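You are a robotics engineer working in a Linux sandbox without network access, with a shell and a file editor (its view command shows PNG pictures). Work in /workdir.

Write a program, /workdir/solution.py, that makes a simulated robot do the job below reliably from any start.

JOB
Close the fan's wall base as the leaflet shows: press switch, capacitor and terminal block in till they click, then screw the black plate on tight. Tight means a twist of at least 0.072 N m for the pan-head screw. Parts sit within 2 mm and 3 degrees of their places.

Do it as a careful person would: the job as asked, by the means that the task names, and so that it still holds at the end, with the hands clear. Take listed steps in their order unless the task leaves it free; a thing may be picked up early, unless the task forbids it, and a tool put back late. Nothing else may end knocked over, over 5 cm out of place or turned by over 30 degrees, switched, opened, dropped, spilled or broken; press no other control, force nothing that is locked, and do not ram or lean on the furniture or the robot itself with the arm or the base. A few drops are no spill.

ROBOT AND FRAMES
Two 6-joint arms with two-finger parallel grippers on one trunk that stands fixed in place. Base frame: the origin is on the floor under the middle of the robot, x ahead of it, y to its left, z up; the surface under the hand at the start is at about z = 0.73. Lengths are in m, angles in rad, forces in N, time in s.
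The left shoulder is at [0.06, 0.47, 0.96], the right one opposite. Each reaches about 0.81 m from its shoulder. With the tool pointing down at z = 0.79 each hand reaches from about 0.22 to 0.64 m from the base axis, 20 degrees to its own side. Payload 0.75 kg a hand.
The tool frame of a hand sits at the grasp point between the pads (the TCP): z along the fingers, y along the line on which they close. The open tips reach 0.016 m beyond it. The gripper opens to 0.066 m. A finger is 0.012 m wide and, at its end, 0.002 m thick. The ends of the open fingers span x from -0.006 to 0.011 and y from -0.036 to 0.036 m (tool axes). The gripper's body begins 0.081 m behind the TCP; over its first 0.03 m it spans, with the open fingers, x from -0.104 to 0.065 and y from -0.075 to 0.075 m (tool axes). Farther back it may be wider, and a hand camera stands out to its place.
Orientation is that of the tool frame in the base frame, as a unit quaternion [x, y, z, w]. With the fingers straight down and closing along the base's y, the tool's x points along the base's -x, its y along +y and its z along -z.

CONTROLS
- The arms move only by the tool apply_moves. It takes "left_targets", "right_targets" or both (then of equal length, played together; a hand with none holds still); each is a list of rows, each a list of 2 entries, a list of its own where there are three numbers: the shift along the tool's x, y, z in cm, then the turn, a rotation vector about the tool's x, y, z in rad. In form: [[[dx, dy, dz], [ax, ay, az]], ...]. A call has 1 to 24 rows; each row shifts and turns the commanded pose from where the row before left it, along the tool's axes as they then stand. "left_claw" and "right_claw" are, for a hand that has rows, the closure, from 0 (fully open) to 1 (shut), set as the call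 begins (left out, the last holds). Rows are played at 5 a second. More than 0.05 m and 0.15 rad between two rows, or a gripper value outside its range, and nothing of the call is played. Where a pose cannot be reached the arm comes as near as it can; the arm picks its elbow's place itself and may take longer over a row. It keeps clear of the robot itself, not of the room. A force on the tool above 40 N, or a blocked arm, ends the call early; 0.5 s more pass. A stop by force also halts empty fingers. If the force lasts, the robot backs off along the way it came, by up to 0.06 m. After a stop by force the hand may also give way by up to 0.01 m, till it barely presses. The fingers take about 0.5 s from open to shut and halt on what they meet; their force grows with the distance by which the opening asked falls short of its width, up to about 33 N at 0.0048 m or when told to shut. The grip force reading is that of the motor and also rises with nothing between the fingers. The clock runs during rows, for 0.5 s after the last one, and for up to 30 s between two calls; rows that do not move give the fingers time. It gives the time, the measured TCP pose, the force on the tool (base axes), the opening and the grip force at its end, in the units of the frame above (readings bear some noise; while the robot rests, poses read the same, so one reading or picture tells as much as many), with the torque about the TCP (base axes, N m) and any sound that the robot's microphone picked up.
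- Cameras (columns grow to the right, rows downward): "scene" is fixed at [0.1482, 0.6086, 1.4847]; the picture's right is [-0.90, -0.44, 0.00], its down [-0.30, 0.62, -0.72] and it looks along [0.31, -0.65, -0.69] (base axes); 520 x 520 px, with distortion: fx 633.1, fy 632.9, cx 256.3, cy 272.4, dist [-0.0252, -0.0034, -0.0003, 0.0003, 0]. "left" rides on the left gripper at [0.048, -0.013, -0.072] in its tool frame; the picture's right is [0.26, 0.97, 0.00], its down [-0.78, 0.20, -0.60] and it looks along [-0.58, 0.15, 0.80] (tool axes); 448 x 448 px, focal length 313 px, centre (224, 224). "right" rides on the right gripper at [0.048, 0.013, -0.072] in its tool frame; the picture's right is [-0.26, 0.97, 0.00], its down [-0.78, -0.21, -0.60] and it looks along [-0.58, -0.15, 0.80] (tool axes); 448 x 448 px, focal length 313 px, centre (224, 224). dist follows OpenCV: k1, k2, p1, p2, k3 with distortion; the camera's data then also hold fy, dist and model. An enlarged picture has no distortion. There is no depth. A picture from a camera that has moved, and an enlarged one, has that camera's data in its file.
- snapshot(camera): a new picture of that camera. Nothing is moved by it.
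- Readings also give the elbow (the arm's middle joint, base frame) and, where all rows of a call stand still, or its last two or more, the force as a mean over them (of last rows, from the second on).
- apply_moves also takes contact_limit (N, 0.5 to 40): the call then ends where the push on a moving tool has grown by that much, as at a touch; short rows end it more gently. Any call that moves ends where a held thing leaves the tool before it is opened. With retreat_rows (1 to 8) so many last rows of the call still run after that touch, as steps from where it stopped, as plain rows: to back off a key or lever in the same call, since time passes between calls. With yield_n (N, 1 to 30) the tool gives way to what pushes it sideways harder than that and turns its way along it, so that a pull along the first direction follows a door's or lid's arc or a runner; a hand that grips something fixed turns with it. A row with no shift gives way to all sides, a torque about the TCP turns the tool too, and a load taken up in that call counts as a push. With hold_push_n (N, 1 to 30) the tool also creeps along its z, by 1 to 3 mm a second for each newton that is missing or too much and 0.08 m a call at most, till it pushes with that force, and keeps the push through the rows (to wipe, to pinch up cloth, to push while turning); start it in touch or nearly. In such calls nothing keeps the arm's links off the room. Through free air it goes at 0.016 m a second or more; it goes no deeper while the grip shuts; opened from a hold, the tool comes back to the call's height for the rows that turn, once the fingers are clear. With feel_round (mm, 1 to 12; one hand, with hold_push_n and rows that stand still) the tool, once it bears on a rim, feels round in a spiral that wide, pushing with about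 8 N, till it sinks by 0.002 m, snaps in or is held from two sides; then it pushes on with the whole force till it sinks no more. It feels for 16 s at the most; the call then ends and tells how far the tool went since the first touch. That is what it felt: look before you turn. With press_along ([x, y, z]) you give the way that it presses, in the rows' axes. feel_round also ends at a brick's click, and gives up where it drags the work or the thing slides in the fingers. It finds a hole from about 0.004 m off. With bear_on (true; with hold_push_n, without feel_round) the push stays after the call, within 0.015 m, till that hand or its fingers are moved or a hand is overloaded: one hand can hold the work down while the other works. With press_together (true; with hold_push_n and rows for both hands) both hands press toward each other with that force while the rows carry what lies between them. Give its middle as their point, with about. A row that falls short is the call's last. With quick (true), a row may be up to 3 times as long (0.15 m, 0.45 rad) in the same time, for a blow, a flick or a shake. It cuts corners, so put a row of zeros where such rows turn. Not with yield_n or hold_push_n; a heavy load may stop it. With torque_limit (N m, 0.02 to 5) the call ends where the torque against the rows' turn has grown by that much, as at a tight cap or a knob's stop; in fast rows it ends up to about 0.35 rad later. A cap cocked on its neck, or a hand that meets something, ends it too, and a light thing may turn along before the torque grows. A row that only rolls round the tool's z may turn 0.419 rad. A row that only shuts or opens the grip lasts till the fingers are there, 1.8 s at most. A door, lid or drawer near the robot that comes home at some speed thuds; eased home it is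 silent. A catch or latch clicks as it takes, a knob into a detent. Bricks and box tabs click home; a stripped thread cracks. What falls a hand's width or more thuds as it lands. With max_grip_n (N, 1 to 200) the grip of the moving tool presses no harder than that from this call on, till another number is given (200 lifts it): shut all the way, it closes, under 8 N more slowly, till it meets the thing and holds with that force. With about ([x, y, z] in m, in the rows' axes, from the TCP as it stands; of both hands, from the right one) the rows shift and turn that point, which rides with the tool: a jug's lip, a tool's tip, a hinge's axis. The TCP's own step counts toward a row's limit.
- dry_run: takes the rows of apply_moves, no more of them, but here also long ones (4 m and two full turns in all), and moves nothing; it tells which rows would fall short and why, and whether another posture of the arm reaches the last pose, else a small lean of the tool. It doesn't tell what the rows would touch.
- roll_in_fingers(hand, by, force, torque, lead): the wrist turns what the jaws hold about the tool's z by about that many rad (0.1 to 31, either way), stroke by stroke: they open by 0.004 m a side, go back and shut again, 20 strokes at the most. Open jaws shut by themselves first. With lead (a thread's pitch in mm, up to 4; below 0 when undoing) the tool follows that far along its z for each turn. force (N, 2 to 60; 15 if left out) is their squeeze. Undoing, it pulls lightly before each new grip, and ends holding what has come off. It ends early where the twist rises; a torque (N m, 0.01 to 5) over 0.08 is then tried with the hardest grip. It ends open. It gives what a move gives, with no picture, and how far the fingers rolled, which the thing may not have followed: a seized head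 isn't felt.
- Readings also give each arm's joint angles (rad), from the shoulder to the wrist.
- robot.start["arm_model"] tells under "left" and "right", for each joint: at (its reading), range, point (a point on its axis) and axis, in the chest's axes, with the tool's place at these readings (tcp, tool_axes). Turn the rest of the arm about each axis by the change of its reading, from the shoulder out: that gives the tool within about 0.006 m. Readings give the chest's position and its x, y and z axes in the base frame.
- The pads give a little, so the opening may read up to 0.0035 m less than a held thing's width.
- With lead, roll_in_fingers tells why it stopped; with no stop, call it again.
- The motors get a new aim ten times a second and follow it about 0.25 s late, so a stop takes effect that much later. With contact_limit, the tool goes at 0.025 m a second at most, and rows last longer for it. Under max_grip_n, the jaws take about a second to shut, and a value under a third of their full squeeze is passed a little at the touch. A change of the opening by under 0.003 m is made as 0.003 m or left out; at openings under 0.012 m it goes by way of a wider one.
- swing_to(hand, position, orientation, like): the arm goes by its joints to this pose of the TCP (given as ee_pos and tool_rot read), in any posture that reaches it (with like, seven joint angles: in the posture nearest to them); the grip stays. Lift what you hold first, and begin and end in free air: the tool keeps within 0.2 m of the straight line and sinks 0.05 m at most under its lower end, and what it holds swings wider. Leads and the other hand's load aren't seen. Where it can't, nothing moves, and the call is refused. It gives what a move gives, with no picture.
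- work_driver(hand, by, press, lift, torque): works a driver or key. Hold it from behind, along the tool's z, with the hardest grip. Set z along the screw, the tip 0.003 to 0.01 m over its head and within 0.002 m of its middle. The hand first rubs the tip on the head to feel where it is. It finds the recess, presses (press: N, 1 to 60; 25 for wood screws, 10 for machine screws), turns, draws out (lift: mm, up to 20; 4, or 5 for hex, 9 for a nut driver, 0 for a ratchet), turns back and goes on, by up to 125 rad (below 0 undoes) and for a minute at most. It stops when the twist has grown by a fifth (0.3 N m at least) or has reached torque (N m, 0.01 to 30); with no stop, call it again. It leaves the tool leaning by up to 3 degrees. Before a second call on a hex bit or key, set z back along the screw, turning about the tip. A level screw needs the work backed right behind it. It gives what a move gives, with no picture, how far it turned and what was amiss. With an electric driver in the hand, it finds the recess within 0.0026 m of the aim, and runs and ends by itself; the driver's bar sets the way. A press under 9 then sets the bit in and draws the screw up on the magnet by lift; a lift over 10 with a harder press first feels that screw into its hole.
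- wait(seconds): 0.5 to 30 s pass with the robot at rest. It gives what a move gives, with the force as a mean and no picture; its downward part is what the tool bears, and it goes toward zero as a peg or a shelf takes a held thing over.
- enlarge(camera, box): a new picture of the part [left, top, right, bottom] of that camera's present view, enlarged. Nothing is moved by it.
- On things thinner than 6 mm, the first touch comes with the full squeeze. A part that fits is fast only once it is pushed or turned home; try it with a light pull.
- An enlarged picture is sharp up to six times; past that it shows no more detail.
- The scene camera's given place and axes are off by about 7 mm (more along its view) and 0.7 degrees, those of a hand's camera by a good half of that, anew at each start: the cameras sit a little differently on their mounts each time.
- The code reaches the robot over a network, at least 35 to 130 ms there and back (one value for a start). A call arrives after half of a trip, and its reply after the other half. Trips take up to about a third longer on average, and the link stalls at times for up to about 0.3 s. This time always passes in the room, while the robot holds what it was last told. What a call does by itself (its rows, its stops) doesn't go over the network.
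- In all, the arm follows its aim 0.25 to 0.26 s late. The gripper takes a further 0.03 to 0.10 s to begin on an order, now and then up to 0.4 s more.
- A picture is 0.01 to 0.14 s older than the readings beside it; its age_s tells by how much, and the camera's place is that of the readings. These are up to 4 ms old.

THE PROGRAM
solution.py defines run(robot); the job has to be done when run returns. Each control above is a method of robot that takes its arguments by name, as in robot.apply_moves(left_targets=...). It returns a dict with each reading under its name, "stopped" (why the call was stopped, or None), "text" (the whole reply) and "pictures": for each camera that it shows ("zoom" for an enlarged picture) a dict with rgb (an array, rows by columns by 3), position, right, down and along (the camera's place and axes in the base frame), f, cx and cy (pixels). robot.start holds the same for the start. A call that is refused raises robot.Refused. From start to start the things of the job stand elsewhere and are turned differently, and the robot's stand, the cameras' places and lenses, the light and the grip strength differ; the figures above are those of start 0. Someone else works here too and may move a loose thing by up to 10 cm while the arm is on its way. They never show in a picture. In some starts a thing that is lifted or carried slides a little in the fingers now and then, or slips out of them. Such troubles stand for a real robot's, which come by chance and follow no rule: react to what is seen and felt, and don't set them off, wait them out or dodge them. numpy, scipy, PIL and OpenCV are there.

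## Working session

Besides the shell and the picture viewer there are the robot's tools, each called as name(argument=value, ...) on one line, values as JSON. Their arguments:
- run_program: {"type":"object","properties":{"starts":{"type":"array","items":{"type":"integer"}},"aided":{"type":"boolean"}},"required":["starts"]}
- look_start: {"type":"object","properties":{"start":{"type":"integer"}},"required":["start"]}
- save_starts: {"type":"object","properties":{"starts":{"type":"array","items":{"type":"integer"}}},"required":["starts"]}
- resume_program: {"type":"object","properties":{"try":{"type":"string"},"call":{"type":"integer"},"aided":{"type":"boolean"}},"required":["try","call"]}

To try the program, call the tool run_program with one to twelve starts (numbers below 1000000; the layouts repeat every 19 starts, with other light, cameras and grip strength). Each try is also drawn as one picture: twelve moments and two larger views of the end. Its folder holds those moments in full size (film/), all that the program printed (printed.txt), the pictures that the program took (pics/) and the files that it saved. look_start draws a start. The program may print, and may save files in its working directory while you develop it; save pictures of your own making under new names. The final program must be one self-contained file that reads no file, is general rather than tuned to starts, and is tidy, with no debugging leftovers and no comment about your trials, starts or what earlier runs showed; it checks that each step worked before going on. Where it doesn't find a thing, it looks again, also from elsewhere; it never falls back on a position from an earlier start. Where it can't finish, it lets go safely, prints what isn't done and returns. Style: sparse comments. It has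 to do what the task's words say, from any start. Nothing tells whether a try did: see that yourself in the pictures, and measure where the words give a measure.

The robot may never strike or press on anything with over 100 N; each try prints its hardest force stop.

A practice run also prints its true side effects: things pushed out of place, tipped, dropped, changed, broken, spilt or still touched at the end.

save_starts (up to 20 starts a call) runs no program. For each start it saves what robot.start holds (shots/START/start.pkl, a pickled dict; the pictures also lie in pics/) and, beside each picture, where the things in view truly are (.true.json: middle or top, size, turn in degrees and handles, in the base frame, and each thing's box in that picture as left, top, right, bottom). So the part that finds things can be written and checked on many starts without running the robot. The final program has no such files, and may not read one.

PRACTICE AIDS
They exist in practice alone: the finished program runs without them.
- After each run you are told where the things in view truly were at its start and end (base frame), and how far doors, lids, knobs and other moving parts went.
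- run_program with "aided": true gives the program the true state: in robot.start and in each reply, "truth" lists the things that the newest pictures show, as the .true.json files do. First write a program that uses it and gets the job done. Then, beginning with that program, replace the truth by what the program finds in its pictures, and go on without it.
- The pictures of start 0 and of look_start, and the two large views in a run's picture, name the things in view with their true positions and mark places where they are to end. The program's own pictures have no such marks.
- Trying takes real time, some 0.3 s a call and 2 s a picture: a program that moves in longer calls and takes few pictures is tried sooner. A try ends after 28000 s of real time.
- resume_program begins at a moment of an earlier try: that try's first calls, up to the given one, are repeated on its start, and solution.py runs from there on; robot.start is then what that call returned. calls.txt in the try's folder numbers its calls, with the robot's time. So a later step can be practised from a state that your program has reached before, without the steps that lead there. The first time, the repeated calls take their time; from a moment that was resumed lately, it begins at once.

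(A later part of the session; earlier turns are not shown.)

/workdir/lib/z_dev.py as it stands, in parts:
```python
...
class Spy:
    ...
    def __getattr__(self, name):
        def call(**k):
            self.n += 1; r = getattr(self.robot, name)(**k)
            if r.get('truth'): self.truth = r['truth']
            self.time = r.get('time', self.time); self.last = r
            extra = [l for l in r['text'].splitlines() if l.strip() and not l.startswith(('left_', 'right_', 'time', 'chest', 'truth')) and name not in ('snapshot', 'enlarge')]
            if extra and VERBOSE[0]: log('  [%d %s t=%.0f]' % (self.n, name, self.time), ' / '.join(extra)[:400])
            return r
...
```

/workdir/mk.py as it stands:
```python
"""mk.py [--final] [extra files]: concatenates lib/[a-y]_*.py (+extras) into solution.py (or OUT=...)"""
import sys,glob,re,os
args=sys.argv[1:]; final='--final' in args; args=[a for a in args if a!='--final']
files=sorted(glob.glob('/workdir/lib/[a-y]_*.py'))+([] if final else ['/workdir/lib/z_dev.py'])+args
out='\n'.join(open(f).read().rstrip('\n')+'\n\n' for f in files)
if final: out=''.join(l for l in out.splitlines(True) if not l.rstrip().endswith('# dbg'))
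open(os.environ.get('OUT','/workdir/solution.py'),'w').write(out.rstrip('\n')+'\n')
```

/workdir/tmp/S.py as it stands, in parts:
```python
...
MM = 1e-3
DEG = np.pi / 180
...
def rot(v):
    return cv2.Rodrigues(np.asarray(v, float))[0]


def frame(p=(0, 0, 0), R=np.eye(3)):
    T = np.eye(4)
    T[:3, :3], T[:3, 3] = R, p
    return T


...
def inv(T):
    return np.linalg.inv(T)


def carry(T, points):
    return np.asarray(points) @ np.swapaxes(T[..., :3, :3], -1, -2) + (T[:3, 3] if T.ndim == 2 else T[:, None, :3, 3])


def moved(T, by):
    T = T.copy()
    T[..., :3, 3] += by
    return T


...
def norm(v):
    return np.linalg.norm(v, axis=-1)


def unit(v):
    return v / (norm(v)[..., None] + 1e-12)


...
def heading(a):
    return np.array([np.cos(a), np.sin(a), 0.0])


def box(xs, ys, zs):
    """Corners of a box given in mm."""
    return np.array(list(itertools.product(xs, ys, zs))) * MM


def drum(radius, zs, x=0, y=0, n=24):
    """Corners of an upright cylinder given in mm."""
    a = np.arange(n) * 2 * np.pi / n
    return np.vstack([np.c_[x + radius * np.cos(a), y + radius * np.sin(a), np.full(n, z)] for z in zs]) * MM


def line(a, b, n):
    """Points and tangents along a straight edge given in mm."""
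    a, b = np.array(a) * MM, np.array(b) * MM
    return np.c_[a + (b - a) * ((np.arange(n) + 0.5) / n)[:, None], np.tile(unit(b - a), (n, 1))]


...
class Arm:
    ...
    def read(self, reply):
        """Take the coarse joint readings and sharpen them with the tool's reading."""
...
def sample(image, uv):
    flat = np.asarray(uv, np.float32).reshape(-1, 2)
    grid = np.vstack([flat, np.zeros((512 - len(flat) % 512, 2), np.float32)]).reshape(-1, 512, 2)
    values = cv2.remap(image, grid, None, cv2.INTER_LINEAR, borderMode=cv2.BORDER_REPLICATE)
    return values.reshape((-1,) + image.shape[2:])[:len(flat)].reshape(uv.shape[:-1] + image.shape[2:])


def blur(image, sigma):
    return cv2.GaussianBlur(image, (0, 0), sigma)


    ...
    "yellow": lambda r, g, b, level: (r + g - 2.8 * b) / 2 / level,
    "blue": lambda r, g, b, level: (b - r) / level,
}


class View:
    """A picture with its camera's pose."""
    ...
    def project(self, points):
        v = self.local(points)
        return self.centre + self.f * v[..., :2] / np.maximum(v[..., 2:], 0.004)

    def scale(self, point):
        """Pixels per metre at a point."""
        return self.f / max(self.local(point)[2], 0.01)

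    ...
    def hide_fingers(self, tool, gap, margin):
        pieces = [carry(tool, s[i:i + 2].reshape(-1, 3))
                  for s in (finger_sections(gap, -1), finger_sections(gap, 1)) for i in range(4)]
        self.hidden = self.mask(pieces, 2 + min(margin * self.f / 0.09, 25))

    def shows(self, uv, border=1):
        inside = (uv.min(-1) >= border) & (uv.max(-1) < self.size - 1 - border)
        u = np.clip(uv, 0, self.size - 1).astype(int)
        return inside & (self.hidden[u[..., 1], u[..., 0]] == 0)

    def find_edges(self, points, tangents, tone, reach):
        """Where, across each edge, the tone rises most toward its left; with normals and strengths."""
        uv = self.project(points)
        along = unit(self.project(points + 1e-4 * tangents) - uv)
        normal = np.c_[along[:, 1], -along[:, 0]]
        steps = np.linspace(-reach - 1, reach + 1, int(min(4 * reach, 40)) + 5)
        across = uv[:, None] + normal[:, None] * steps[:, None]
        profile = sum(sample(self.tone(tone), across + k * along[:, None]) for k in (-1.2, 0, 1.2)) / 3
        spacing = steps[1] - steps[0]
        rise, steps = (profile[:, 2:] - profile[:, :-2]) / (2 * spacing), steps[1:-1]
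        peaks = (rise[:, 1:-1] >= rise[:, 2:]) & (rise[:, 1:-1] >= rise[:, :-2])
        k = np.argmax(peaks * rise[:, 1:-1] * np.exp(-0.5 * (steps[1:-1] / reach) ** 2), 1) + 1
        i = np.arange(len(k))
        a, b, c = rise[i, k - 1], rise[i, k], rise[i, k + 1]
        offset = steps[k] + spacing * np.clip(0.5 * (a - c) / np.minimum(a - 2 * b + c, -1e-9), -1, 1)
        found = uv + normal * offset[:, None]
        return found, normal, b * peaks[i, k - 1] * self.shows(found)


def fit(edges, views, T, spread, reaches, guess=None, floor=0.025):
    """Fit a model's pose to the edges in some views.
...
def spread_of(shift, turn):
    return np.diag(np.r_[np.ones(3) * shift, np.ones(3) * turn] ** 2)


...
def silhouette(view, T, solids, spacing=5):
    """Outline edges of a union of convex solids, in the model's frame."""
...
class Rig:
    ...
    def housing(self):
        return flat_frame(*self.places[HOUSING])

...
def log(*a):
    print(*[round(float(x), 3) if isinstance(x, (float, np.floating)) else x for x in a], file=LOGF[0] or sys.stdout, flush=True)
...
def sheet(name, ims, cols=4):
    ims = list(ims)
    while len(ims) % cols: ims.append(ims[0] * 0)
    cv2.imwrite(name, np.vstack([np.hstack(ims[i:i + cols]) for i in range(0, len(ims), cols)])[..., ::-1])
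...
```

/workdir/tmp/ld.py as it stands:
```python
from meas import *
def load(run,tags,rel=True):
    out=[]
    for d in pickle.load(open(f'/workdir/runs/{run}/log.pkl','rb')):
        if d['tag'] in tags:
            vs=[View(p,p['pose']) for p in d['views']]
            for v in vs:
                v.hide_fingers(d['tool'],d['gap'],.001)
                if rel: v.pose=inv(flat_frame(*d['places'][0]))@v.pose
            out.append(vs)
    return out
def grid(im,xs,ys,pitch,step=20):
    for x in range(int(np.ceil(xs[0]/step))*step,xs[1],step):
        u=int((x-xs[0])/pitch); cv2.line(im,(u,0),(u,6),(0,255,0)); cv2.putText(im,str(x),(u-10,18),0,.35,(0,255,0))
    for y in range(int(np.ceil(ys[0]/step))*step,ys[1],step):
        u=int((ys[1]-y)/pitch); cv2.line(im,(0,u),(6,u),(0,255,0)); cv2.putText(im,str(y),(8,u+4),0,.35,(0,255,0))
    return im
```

run_program(starts=[2,12], aided=true)

```text
start 2: the program ran to its end; ended at 311 s after 173 calls; force stops 0; side effects: none; picture: runs/018_start2/film.png
truly, at the start (base frame, m): black hanger plate middle [0.424, -0.445, 0.748], turned -4.0 degrees; rotary switch block middle [0.61, 0.014, 0.756], turned 20.0 degrees; plug-in capacitor middle [0.571, 0.077, 0.751], turned -90.0 degrees; terminal block middle [0.544, 0.158, 0.747], turned -69.0 degrees; pan-head screw middle [0.502, 0.162, 0.742], turned -54.0 degrees; pan-head screw middle [0.537, 0.051, 0.742], turned 66.0 degrees; pan-head screw middle [0.562, 0.036, 0.742], turned -102.0 degrees; pan-head screw middle [0.41, 0.102, 0.737], turned 179.0 degrees; open base housing middle [0.513, -0.204, 0.769], turned -90.0 degrees; cradle board middle [0.513, -0.208, 0.749], turned -90.0 degrees; green screwdriver middle [0.451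, 0.097, 0.754], turned -90.0 degrees; wall base leaflet middle [0.753, -0.262, 0.863], turned -97.0 degrees
truly, at the end (base frame, m): black hanger plate middle [0.309, -0.229, 0.749], turned -8.0 degrees; rotary switch block middle [0.523, 0.218, 0.756], turned 16.0 degrees; plug-in capacitor middle [0.489, 0.283, 0.751], turned -94.0 degrees; terminal block middle [0.467, 0.366, 0.747], turned -73.0 degrees; pan-head screw middle [0.426, 0.372, 0.742], turned -58.0 degrees; pan-head screw middle [0.454, 0.26, 0.742], turned 63.0 degrees; pan-head screw middle [0.477, 0.242, 0.742], turned -106.0 degrees; pan-head screw middle [0.286, 0.1, 0.733], turned 143.0 degrees; green screwdriver middle [0.37, 0.311, 0.754], turned -94.0 degrees

start 12: the program ran to its end; ended at 302 s after 179 calls; force stops 0; side effects: none; picture: runs/018_start12/film.png
truly, at the start (base frame, m): black hanger plate middle [0.563, -0.353, 0.748], turned -90.0 degrees; rotary switch block middle [0.599, 0.154, 0.761], turned 50.0 degrees; plug-in capacitor middle [0.651, 0.237, 0.746], turned 73.0 degrees; terminal block middle [0.553, 0.341, 0.747], turned 9.0 degrees; pan-head screw middle [0.478, 0.106, 0.742], turned -168.0 degrees; pan-head screw middle [0.661, 0.09, 0.738], turned 21.0 degrees; pan-head screw middle [0.63, 0.307, 0.742], turned -28.0 degrees; pan-head screw middle [0.53, 0.123, 0.742], turned -171.0 degrees; green screwdriver middle [0.501, 0.247, 0.754], turned -90.0 degrees; open base housing middle [0.563, -0.054, 0.769], turned -90.0 degrees; cradle board middle [0.563, -0.058, 0.749], turned -90.0 degrees
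truly, at the end (base frame, m): black hanger plate middle [0.405, -0.285, 0.748], turned -94.0 degrees; rotary switch block middle [0.464, 0.227, 0.755], turned 64.0 degrees; plug-in capacitor middle [0.53, 0.299, 0.746], turned 70.0 degrees; terminal block middle [0.439, 0.409, 0.747], turned 5.0 degrees; pan-head screw middle [0.348, 0.179, 0.742], turned -172.0 degrees; pan-head screw middle [0.513, 0.37, 0.742], turned -31.0 degrees; pan-head screw middle [0.401, 0.192, 0.742], turned -175.0 degrees; green screwdriver middle [0.38, 0.318, 0.754], turned -94.0 degrees; open base housing middle [0.422, 0.014, 0.769], turned -94.0 degrees
```

```bash
cd /workdir; cat runs/018_start2/out.txt | cut -c1-220 | head -70
```

```text
lens left [-2.85  0.98  7.22 -2.98 -3.93  1.17] 1.0
lens right [ 1.99  0.71 -5.19 -9.92 -4.39 -3.23] 1.0
  [3 apply_moves t=9] right joints allow a turn about the tool's z of: [1.047, -4.887]
  [4 apply_moves t=11] right joints allow a turn about the tool's z of: [0.873, -5.061]
register right 0 unsure 148.1 share 0.97 odd 1.4
  [7 apply_moves t=15] right joints allow a turn about the tool's z of: [1.396, -4.538]
register right 0 unsure 5.3 share 0.96 odd 1.6
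  [10 apply_moves t=21] right joints allow a turn about the tool's z of: [2.443, -3.491]
  [11 apply_moves t=26] right joints allow a turn about the tool's z of: [3.491, -2.443]
  [12 apply_moves t=30] right joints allow a turn about the tool's z of: [4.189, -1.92]
register right 0 unsure 4.9 share 1.00 odd 0.7
  [15 apply_moves t=36] right joints allow a turn about the tool's z of: [4.363, -1.571]
register right 0 unsure 1.4 share 0.98 odd 1.6
  [18 apply_moves t=41] right joints allow a turn about the tool's z of: [3.142, -2.967]
register right 0 unsure 1.0 share 0.99 odd 0.8
  [21 apply_moves t=46] right joints allow a turn about the tool's z of: [1.745, -4.189]
register right 0 unsure 0.9 share 0.98 odd 1.5
  [24 apply_moves t=50] right joints allow a turn about the tool's z of: [2.967, -2.967]
  [25 apply_moves t=56] left joints allow a turn about the tool's z of: [5.061, -0.873]
  [26 apply_moves t=58] left joints allow a turn about the tool's z of: [5.76, -0.349]
register left 0 unsure 40.7 share 0.99 odd 1.6
  [29 apply_moves t=63] left joints allow a turn about the tool's z of: [4.712, -1.396]
register left 0 unsure 2.6 share 0.99 odd 0.7
  [32 apply_moves t=69] left joints allow a turn about the tool's z of: [3.665, -2.443]
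  [33 apply_moves t=75] left joints allow a turn about the tool's z of: [2.618, -3.316]
  [34 apply_moves t=80] left joints allow a turn about the tool's z of: [1.571, -4.363]
register left 0 unsure 2.5 share 0.99 odd 1.8
  [37 apply_moves t=85] left joints allow a turn about the tool's z of: [2.443, -3.491]
register left 0 unsure 1.1 share 0.93 odd 2.1
  [40 apply_moves t=91] left joints allow a turn about the tool's z of: [3.316, -2.618]
register left 0 unsure 1.1 share 0.87 odd 1.1
  [43 apply_moves t=97] left joints allow a turn about the tool's z of: [4.712, -1.222]
  [44 apply_moves t=98] left joints allow a turn about the tool's z of: [4.712, -1.222]
register left 0 unsure 0.9 share 0.98 odd 1.0
  [47 apply_moves t=103] left joints allow a turn about the tool's z of: [2.967, -2.967]
[[ 0.52 -0.19 -0.  ]
 [ 0.52 -0.19 -0.  ]] 47 103.4
drag 0.4 0.0
  [48 apply_moves t=107] right joints allow a turn about the tool's z of: [4.189, -1.92]
  [49 apply_moves t=109] right joints allow a turn about the tool's z of: [4.189, -1.92]
  [50 apply_moves t=111] right joints allow a turn about the tool's z of: [4.189, -1.92]
gap 0.002
  [51 apply_moves t=115] right joints allow a turn about the tool's z of: [3.84, -2.094]
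  [52 apply_moves t=116] right joints allow a turn about the tool's z of: [4.014, -2.094]
  [53 apply_moves t=121] right joints allow a turn about the tool's z of: [3.665, -2.269]
  [54 apply_moves t=123] right joints allow a turn about the tool's z of: [3.665, -2.269]
  [55 apply_moves t=124] right joints allow a turn about the tool's z of: [3.665, -2.269]
dragged [[ 0.41  0.03 -0.01]
 [ 0.41  0.04 -0.01]] 55 124.1
  [56 apply_moves t=129] right joints allow a turn about the tool's z of: [5.236, -0.698]
register right 0 unsure 10.9 share 0.99 odd 4.6
  [59 apply_moves t=135] right joints allow a turn about the tool's z of: [3.491, -2.443]
register right 0 unsure 1.2 share 0.98 odd 1.9
[[ 0.42  0.02 -0.07]
 [ 0.42  0.02 -0.07]]
  [62 apply_moves t=138] right joints allow a turn about the tool's z of: [3.491, -2.443]
  [65 apply_moves t=142] right joints allow a turn about the tool's z of: [2.967, -2.967]
  [68 apply_moves t=145] right joints allow a turn about the tool's z of: [2.967, -2.967]
  [69 apply_moves t=150] left joints allow a turn about the tool's z of: [4.363, -1.571]
register left 0 unsure 1.5 share 0.97 odd 3.4
  [72 apply_moves t=155] left joints allow a turn about the tool's z of: [3.316, -2.618]
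register left 0 unsure 1.1 share 1.00 odd 2.0
  [75 apply_moves t=158] left joints allow a turn about the tool's z of: [3.84, -2.269]
register left 1 unsure 2.7 share 0.95 odd 2.5
  [78 apply_moves t=161] left joints allow a turn about the tool's z of: [3.491, -2.443]
register left 1 unsure 1.2 share 0.67 odd 1.9
  [81 apply_moves t=168] left joints allow a turn about the tool's z of: [5.585, -0.524]
  [82 apply_moves t=169] left joints allow a turn about the tool's z of: [5.585, -0.349]
register left 1 unsure 1.2 share 0.00 odd 0.0
  [85 apply_moves t=172] left joints allow a turn about the tool's z of: [5.411, -0.524]
```

```bash
cd /workdir; sed -i "s/('left_', 'right_', 'time', 'chest', 'truth')/('left_', 'right_', 'time', 'chest', 'truth', 'left joints', 'right joints')/" lib/z_dev.py; grep -v "joints allow" runs/018_start2/out.txt | tail -12;  grep -v "joints allow" runs/018_start12/out.txt | tail -24
```

```text
 [ 0.42  0.02 -0.07]]
register left 0 unsure 1.5 share 0.97 odd 3.4
register left 0 unsure 1.1 share 1.00 odd 2.0
register left 1 unsure 2.7 share 0.95 odd 2.5
register left 1 unsure 1.2 share 0.67 odd 1.9
register left 1 unsure 1.2 share 0.00 odd 0.0
register left 1 unsure 1.2 share 0.86 odd 0.6
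register left 1 unsure 1.2 share 0.00 odd 0.0
register left 1 unsure 1.2 share 0.00 odd 0.0
7 [[ 0.42  0.02 -0.07]
 [ 0.42  0.02 -0.07]]
end 167 311.1
register left 0 unsure 1.3 share 0.98 odd 2.3
register left 0 unsure 1.0 share 0.93 odd 1.8
register left 0 unsure 0.9 share 0.98 odd 0.9
[[ 0.55 -0.05 -0.01]
 [ 0.55 -0.05 -0.01]] 51 102.7
drag 0.387 15.0
gap 0.002
dragged [[ 0.4   0.04 -0.01]
 [ 0.4   0.04 -0.01]] 59 120.3
register right 0 unsure 10.9 share 0.96 odd 4.2
register right 0 unsure 1.2 share 1.00 odd 1.4
[[ 0.41  0.02 -0.07]
 [ 0.41  0.02 -0.07]]
register left 0 unsure 1.4 share 0.95 odd 1.3
register left 0 unsure 1.1 share 0.97 odd 0.9
register left 1 unsure 2.7 share 0.98 odd 3.2
register left 1 unsure 1.2 share 1.00 odd 2.6
register left 1 unsure 1.2 share 0.00 odd 0.0
register left 1 unsure 1.3 share 1.00 odd 1.0
register left 1 unsure 1.1 share 0.96 odd 1.2
register left 1 unsure 1.0 share 1.00 odd 0.4
7 [[ 0.41  0.02 -0.07]
 [ 0.42  0.02 -0.07]]
end 173 301.9
```

View /workdir/runs/018_start2/film.png

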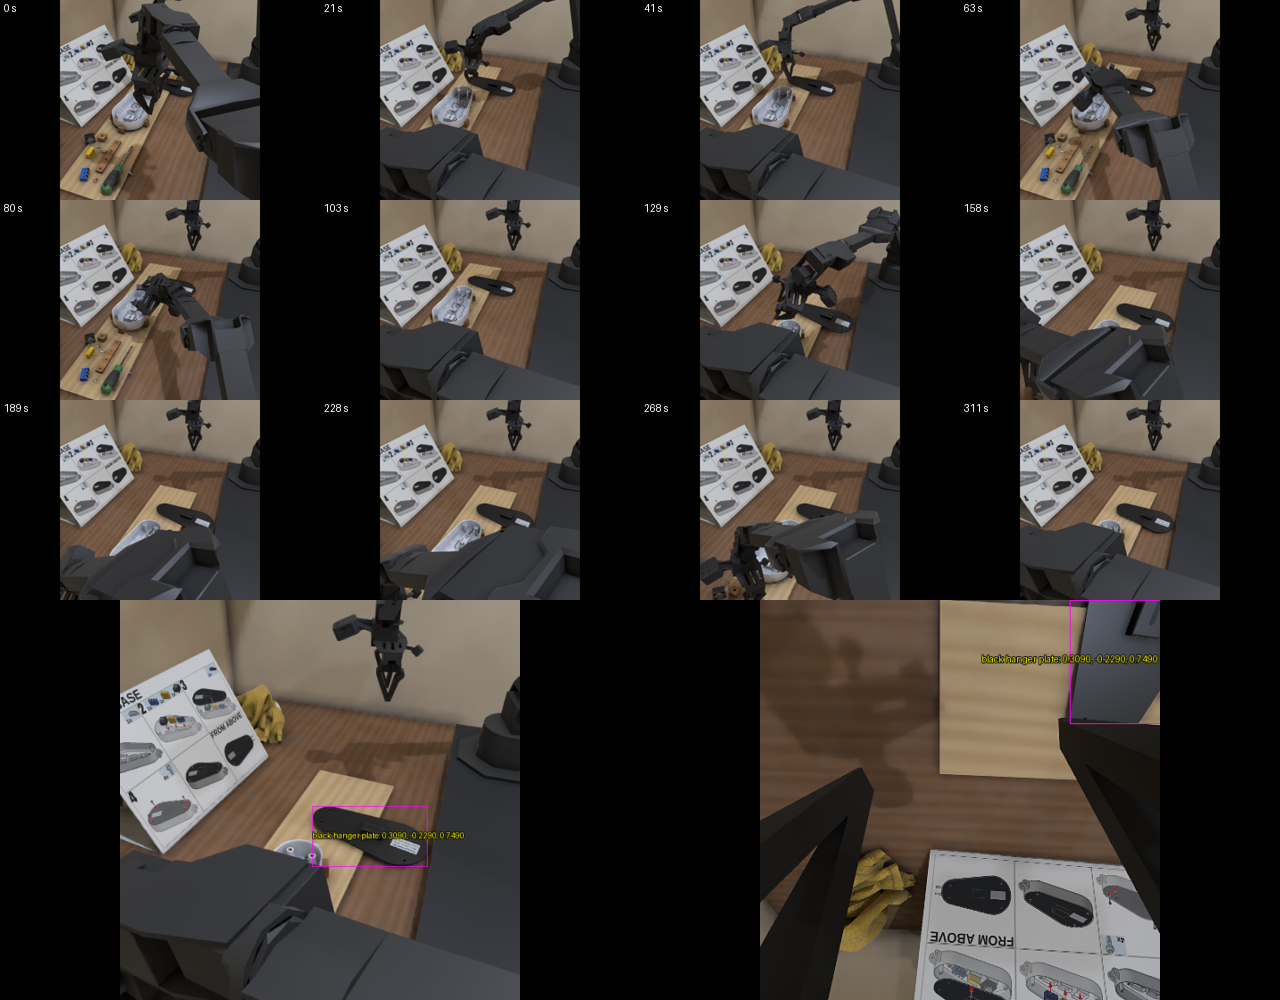

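```bash
cd /workdir; python - <<'E'
import cv2,numpy as np,pickle,sys
sys.path.insert(0,'tmp')
from S import sheet
ims=[]
for r in ('018_start2','018_start12'):
    L=pickle.load(open(f'runs/{r}/log.pkl','rb'))
    ims+=[d['views'][0]['rgb'] for d in L if d['tag']=='survey'][:3]
sheet('tmp/out.png',ims,3)
ims=[]
for r in ('018_start2','018_start12'):
    L=pickle.load(open(f'runs/{r}/log.pkl','rb'))
    ims+=[cv2.resize(d['views'][1]['rgb'],(200,200),interpolation=cv2.INTER_AREA) for d in L if d['tag']=='close' and 'screw' in d['thing']['name']]
sheet('tmp/a.png',ims,6)
E
```

```text
(no output)
```

View /workdir/tmp/out.png

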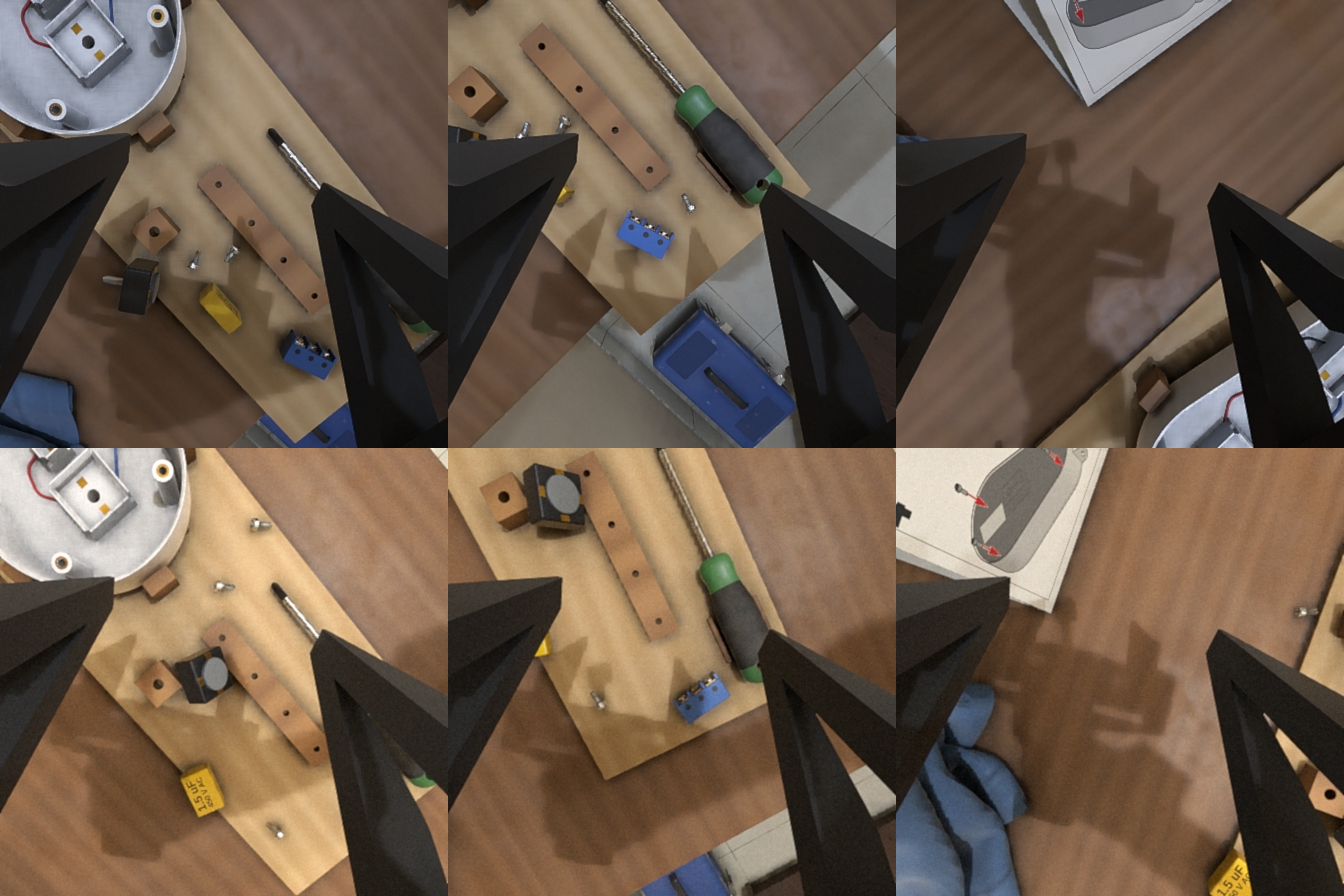

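View /workdir/tmp/a.png

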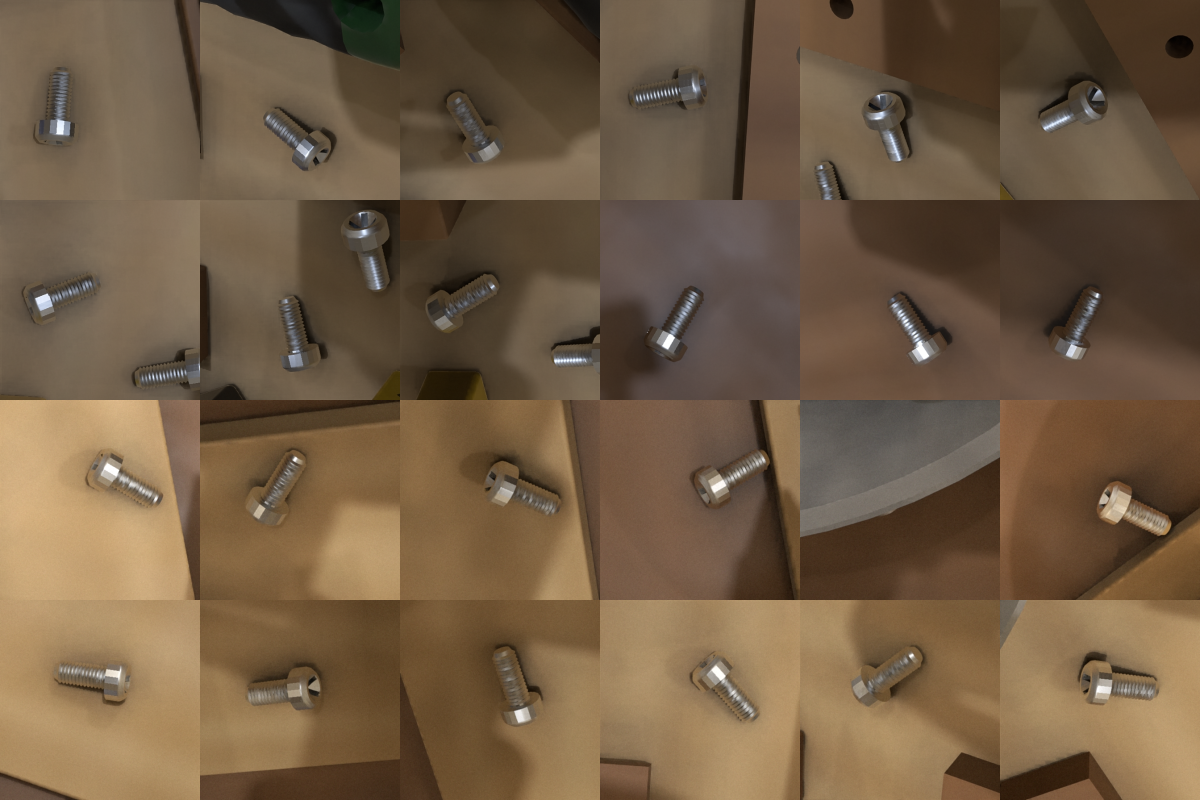

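```bash
cd /workdir; python - <<'E'
p='lib/c_vision.py'; s=open(p).read()
s=s.replace('''    "blue": lambda r, g, b, level: (b - r) / level,
''','''    "blue": lambda r, g, b, level: (b - r) / level,
    "any": lambda r, g, b, level: np.log(np.dstack([r + 20, b + 20, ((b + 15) / (r + 15)) ** 1.5])) * 0.6,
''')
s=s.replace('''        rise, steps = (profile[:, 2:] - profile[:, :-2]) / (2 * spacing), steps[1:-1]
''','''        rise, steps = (profile[:, 2:] - profile[:, :-2]) / (2 * spacing), steps[1:-1]
        rise = norm(rise) if rise.ndim == 3 else rise
''')
s+='''

def edge_maps(view, tone, centre, pitch, half):
    """How plainly the tone rises in each of 16 directions, on a grid of pixels round a point."""
    step = pitch * view.scale(centre)
    uv = view.project(centre) + step * np.dstack(np.meshgrid(*[np.arange(-half, half + 1)] * 2))
    image = np.atleast_3d(sample(blur(view.tone(tone), 0.6 * step), uv))
    slope = np.stack(np.gradient(image, axis=(0, 1))[::-1], -1)
    size, seen = np.sqrt((slope ** 2).sum((2, 3))), cv2.erode(view.shows(uv).astype(np.uint8), np.ones((3, 3)))
    maps = []
    for a in np.arange(16) * np.pi / 8:
        rise = slope @ heading(a)[:2]
        rise = norm(rise) if image.shape[2] > 1 else np.maximum(rise[..., 0], 0)
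        plain = np.where(seen, (rise / (size + 1e-6)) ** 6 * size / (size + 0.05), 0.3)
        maps.append(blur(plain.astype(np.float32), 0.7))
    return maps, step


def match(views, edges, poses, size, window, pitch):
    """Shift each pose through a window; gives the scores and the poses that lie best on the views' edges, best first."""
    centre, n = poses[0][:3, 3], int(norm(np.array(window)) / pitch) + 1
    half = n + int(size / pitch)
    shifts = np.stack(np.meshgrid(*[np.arange(-w, w + 1e-6, 1.5 * pitch) for w in window]), -1).reshape(-1, 3)
    best, totals = [], np.zeros((len(poses), len(shifts)), np.float32)
    for view in views:
        maps, origin, step = {}, view.project(centre), pitch * view.scale(centre)
        column, row = np.clip(np.round((view.project(centre + shifts) - origin) / step) + n, 0, 2 * n).astype(int).T
        for T, total in zip(poses, totals):
            score, count = np.zeros((2 * n + 1,) * 2, np.float32), 0
            for tone, E in edges(view, T):
                if tone not in maps:
                    maps[tone] = edge_maps(view, tone, centre, pitch, half)[0]
                a, b = (view.project(carry(T, E[:, :3] + k * E[:, 3:])) for k in (0, 1e-4))
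                ways = np.round(np.arctan2(a[:, 0] - b[:, 0], b[:, 1] - a[:, 1]) * 8 / np.pi).astype(int)
                for (u, v), way in zip(np.clip(np.round((a - origin) / step) + half, n, 2 * half - n).astype(int), ways):
                    score += maps[tone][way % 16][v - n:v + n + 1, u - n:u + n + 1]
                count += len(E)
            total += cv2.dilate(score, np.ones((3, 3)))[row, column] / (count + 4) / len(views)
    best = [(total.max(), moved(T, shifts[total.argmax()])) for T, total in zip(poses, totals)]
    return sorted(best, key=lambda item: -item[0])
'''
s=s.replace("    best, totals = [], np.zeros(","    totals = np.zeros(").replace("    return maps, step\n","    return maps\n").replace("edge_maps(view, tone, centre, pitch, half)[0]","edge_maps(view, tone, centre, pitch, half)")
open(p,'w').write(s)
E
cat > lib/d_very_small.py <<'E'
def turned(*vectors):
    return [frame(R=rot(v)) for v in vectors]


class Kind:
    """A sort of small thing. Its frame lies in its middle, z up as it is fitted, y along the housing."""

    def __init__(self, name, solids, tone, rests, period, pitch):
        self.name, self.solids, self.tone, self.rests, self.period, self.pitch = name, solids, tone, rests, period, pitch
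        self.corners = np.vstack(solids)
        self.size = norm(self.corners).max()

    def edges(self, view, T, spacing=1.5):
        return [(self.tone, silhouette(view, T, self.solids, spacing * self.pitch * view.scale(T[:3, 3])))]

    def guesses(self, centre, tilts):
        """Poses in which it may lie, flat or propped up."""
        leans = [np.eye(3)] + [rot(heading(a) * tilt) for tilt in tilts for a in np.arange(0, 6.2, 0.3 / tilt)]
        return [frame(centre, rot(Z * yaw) @ lean @ rest[:3, :3])
                for rest in self.rests for yaw in np.arange(0, self.period, 9 * DEG) for lean in leans]


SWITCH = Kind("switch", [box((-17, 17), (-17, 17), (-10, 10))], "dark", turned(0 * X, X * np.pi / 2), np.pi, MM)
CAPACITOR = Kind("capacitor", [box((-7, 7), (-18, 18), (-12, 12))], "yellow", turned(0 * X, X * np.pi / 2, Y * np.pi / 2), np.pi, MM)
TERMINAL = Kind("terminal block", [box((-8, 8), (-20, 20), (-11, 11))], "blue", turned(0 * X, X * np.pi / 2, Y * np.pi / 2), np.pi, MM)
SCREW = Kind("screw", [np.vstack([drum(4.5, (4, 6.8)), drum(3.5, (8,))]), np.vstack([drum(2.35, (4, -7.3)), drum(1.8, (-8,))])],
             "any", turned(X * 78 * DEG), 2 * np.pi, 0.45 * MM)
E
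mv lib/d_very_small.py lib/d_tiny.py; OUT=tmp/S.py python mk.py
cat >> tmp/ld.py <<'E'
KINDS={'switch':'SWITCH','capac':'CAPACITOR','terminal':'TERMINAL','head screw':'SCREW'}
def closes(run):
    """yields (kind, truth dict, [[whole,zoom]...], record)"""
    L=[d for d in pickle.load(open(f'/workdir/runs/{run}/log.pkl','rb')) if d['tag']=='close']
    for i in range(0,len(L)-2,3):
        t=L[i]['thing']; kind=[globals()[v] for k,v in KINDS.items() if k in t['name']][0]; V=[]
        for d in L[i:i+3]:
            vs=[View(p,p['pose']) for p in d['views']]
            for v in vs: v.hide_fingers(d['tool'],d['gap'],.0007)
            V.append(vs)
        yield kind,t,V,L[i]
def crop(v,c,r,n=200,pts=(),gamma=.7):
    u=v.project(c); k=n/(v.scale(c)*2*r); M=np.array([[k,0,n/2-k*u[0]],[0,k,n/2-k*u[1]]])
    im=cv2.warpAffine((255*(np.clip(v.rgb,0,255)/255)**gamma).astype(np.uint8),M,(n,n),flags=cv2.INTER_CUBIC)
    if len(pts):
        for a,b in v.project(pts)*k+M[:,2]:
            if 0<=a<n and 0<=b<n: cv2.circle(im,(int(a*8),int(b*8)),5,(255,0,0),-1,cv2.LINE_AA,3)
    return im
E
cat > tmp/t24.py <<'E'
from ld import *
ims=[]
for run in sys.argv[1:]:
  for kind,t,V,d in closes(run):
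    c=np.array(t['centre']); vs=[v[1] for v in V]; t0=time.time()
    R=match(vs,lambda v,T:kind.edges(v,T,3),kind.guesses(c,(.3,)),kind.size*1.15,(.014,.014,.008),kind.pitch); t1=time.time()
    F=[fit(kind.edges,vs,T,spread_of(2*MM,.15),np.array([3,2.5,2,1.5,1,.8])*kind.pitch) for s,T in R[:4]]
    T,_,sh=max(F,key=lambda f:f[2])
    print(kind.name,'%.2f'%R[0][0],['%.2f'%f[2] for f in F],(T[:3,3]-c)*1e3,T[2,:3],t.get('tilt'),'%.1f %.1f'%(t1-t0,time.time()-t1))
    ims+=[crop(v,T[:3,3],kind.size*1.4,150,carry(T,kind.edges(v,T)[0][1][:,:3])) for v in vs]
sheet('tmp/out.png',ims,9)
E
python tmp/t24.py 018_start2 018_start12
```

```text
switch 0.28 ['0.61', '0.61', '0.44', '0.58'] [ 4.88  4.13 -2.06] [0.06 1.   0.05] 90 0.4 0.1
capacitor 0.50 ['0.69', '0.69', '0.70', '0.70'] [ 8.37 -1.61 -0.84] [0.04 0.01 1.  ] 0 0.6 0.1
terminal block 0.50 ['0.75', '0.69', '0.75', '0.76'] [ 8.82 -1.95  0.13] [-1.    0.01 -0.01] 90 0.6 0.1
screw 0.38 ['0.60', '0.55', '0.57', '0.57'] [ 8.74 -1.5   0.85] [-0.01  0.98  0.21] 78 0.9 0.1
screw 0.41 ['0.75', '0.72', '0.76', '0.78'] [ 7.35 -2.06  0.95] [0.19 0.96 0.23] 78 1.0 0.1
screw 0.41 ['0.82', '0.60', '0.56', '0.85'] [ 8.1  -1.39  0.54] [-0.29  0.93  0.21] 78 0.9 0.1
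screw 0.44 ['0.75', '0.72', '0.72', '0.70'] [ 6.62 -0.6   0.29] [-0.05  0.97  0.23] 78 1.0 0.1
switch 0.25 ['0.44', '0.49', '0.51', '0.30'] [-11.42   1.06   3.19] [-0.52  0.1   0.85] 45 0.4 0.1
capacitor 0.54 ['0.77', '0.77', '0.77', '0.76'] [-5.47 -3.63 -1.78] [-1.    0.01 -0.01] 90 0.6 0.1
terminal block 0.49 ['0.65', '0.65', '0.65', '0.63'] [-4.2  -2.74 -0.48] [-1.   -0.04 -0.05] 90 0.6 0.1
screw 0.39 ['0.62', '0.64', '0.61', '0.65'] [-6.05 -2.74  0.97] [0.29 0.91 0.28] 78 1.0 0.1
screw 0.37 ['0.58', '0.59', '0.53', '0.57'] [-7.74 -3.51 -0.6 ] [0.29 0.93 0.23] 78 0.9 0.1
screw 0.42 ['0.60', '0.67', '0.64', '0.63'] [-3.7  -3.49 -0.25] [-0.32  0.9   0.28] 78 1.0 0.1
screw 0.40 ['0.68', '0.70', '0.65', '0.71'] [-6.23 -2.08  0.44] [-0.02  0.98  0.2 ] 78 1.0 0.1
```

View /workdir/tmp/out.png

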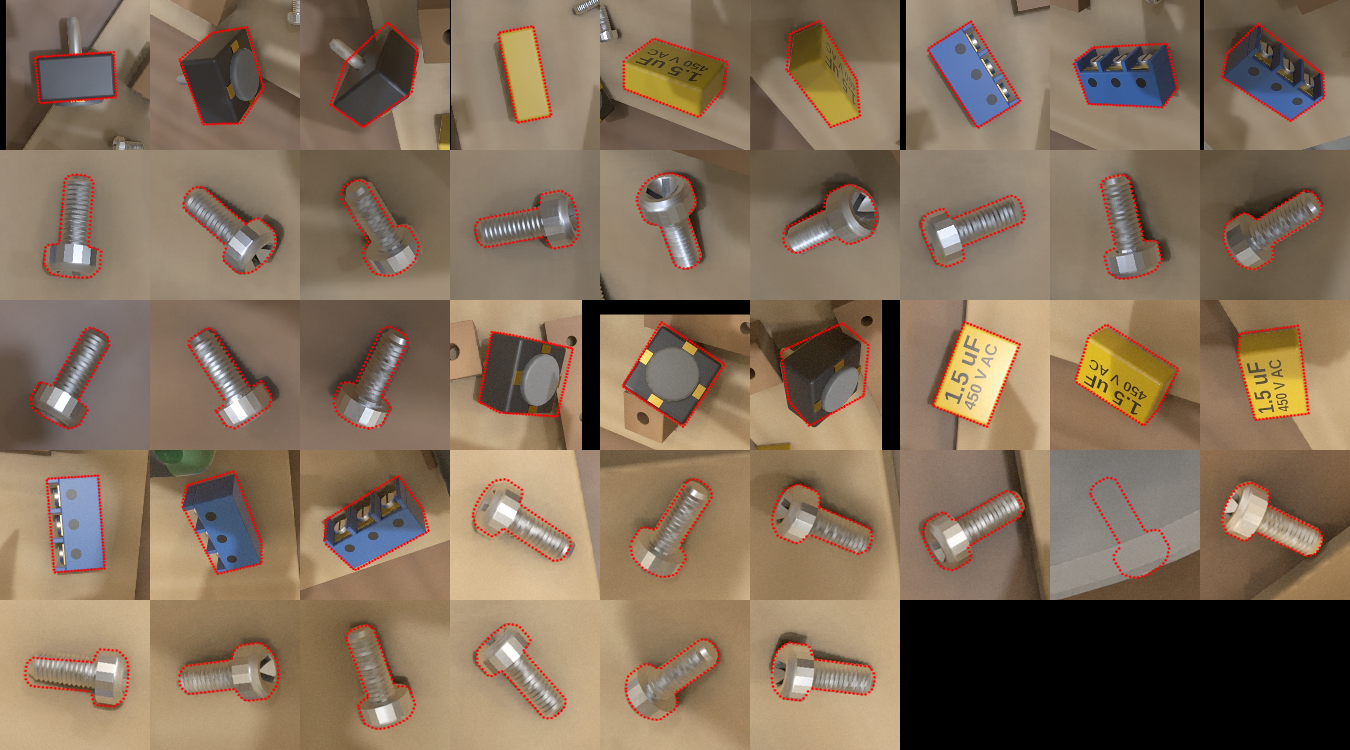

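```bash
cd /workdir; cat > tmp/t25.py <<'E'
from ld import *
C=list(closes('018_start2'))+list(closes('018_start12'))
def pose(kind,t,V):
    c=np.array(t['centre']); vs=[v[1] for v in V]
    R=match(vs,lambda v,T:kind.edges(v,T,3),kind.guesses(c,(.3,.6)),kind.size*1.15,(.014,.014,.008),kind.pitch)
    return max([fit(kind.edges,vs,T,spread_of(2*MM,.15),np.array([3,2.5,2,1.5,1,.8])*kind.pitch) for s,T in R[:4]],key=lambda f:f[2])[0]
def face(v,T,o,a,b,r,n=440):
    s=np.linspace(-r,r,n)*MM; P=np.array(o)*MM+s[None,:,None]*a-s[:,None,None]*b
    im=(255*(np.clip(sample(v.rgb,v.project(carry(T,P))),0,255)/255)**.7).astype(np.uint8)
    for k in range(-int(r//5)*5,int(r)+1,5):
        u=int((k+r)/(2*r)*n); cv2.line(im,(u,0),(u,8),(0,255,0)); cv2.putText(im,str(k),(u-8,20),0,.35,(0,255,0)); cv2.line(im,(0,n-u),(8,n-u),(0,255,0)); cv2.putText(im,str(k),(10,n-u+4),0,.35,(0,255,0))
    return im
ims=[]
SWITCH.solids=[box((-17,17),(-17,17),(-9,9))]
k,t,V,_=C[0]; T=pose(k,t,V); print(T); up=Y*np.sign(T[2,1]); ims.append(face(V[0][1],T,(0,0,0),X,Z,32)); ims.append(face(V[0][1],T,up*17,X,Z,32))
k,t,V,_=C[7]; T=pose(k,t,V); print(T); ims.append(face(V[1][1],T,(0,0,9*np.sign(T[2,2])),X,Y,22))
k,t,V,_=C[8]; T=pose(k,t,V); ims.append(face(V[2][1],T,(7*np.sign(T[2,0]),0,0),Y,Z,22))
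k,t,V,_=C[2]; T=pose(k,t,V); ims.append(face(V[0][1],T,(8*np.sign(T[2,0]),0,0),Y,Z,22))
k,t,V,_=C[6]; T=pose(k,t,V); d=carry(inv(T),V[0][1].pose[:3,3]); ims.append(face(V[0][1],T,(0,0,0),unit(np.cross(Z,d)),Z,11))
sheet('tmp/out.png',ims,3)
E
python tmp/t25.py
```

```text
[[ 0.83 -0.02  0.56  0.53]
 [ 0.56  0.01 -0.83  0.22]
 [ 0.01  1.    0.02  0.76]
 [ 0.    0.    0.    1.  ]]
[[ 0.44 -0.68 -0.59  0.45]
 [ 0.89  0.24  0.39  0.23]
 [-0.12 -0.69  0.71  0.76]
 [ 0.    0.    0.    1.  ]]
```

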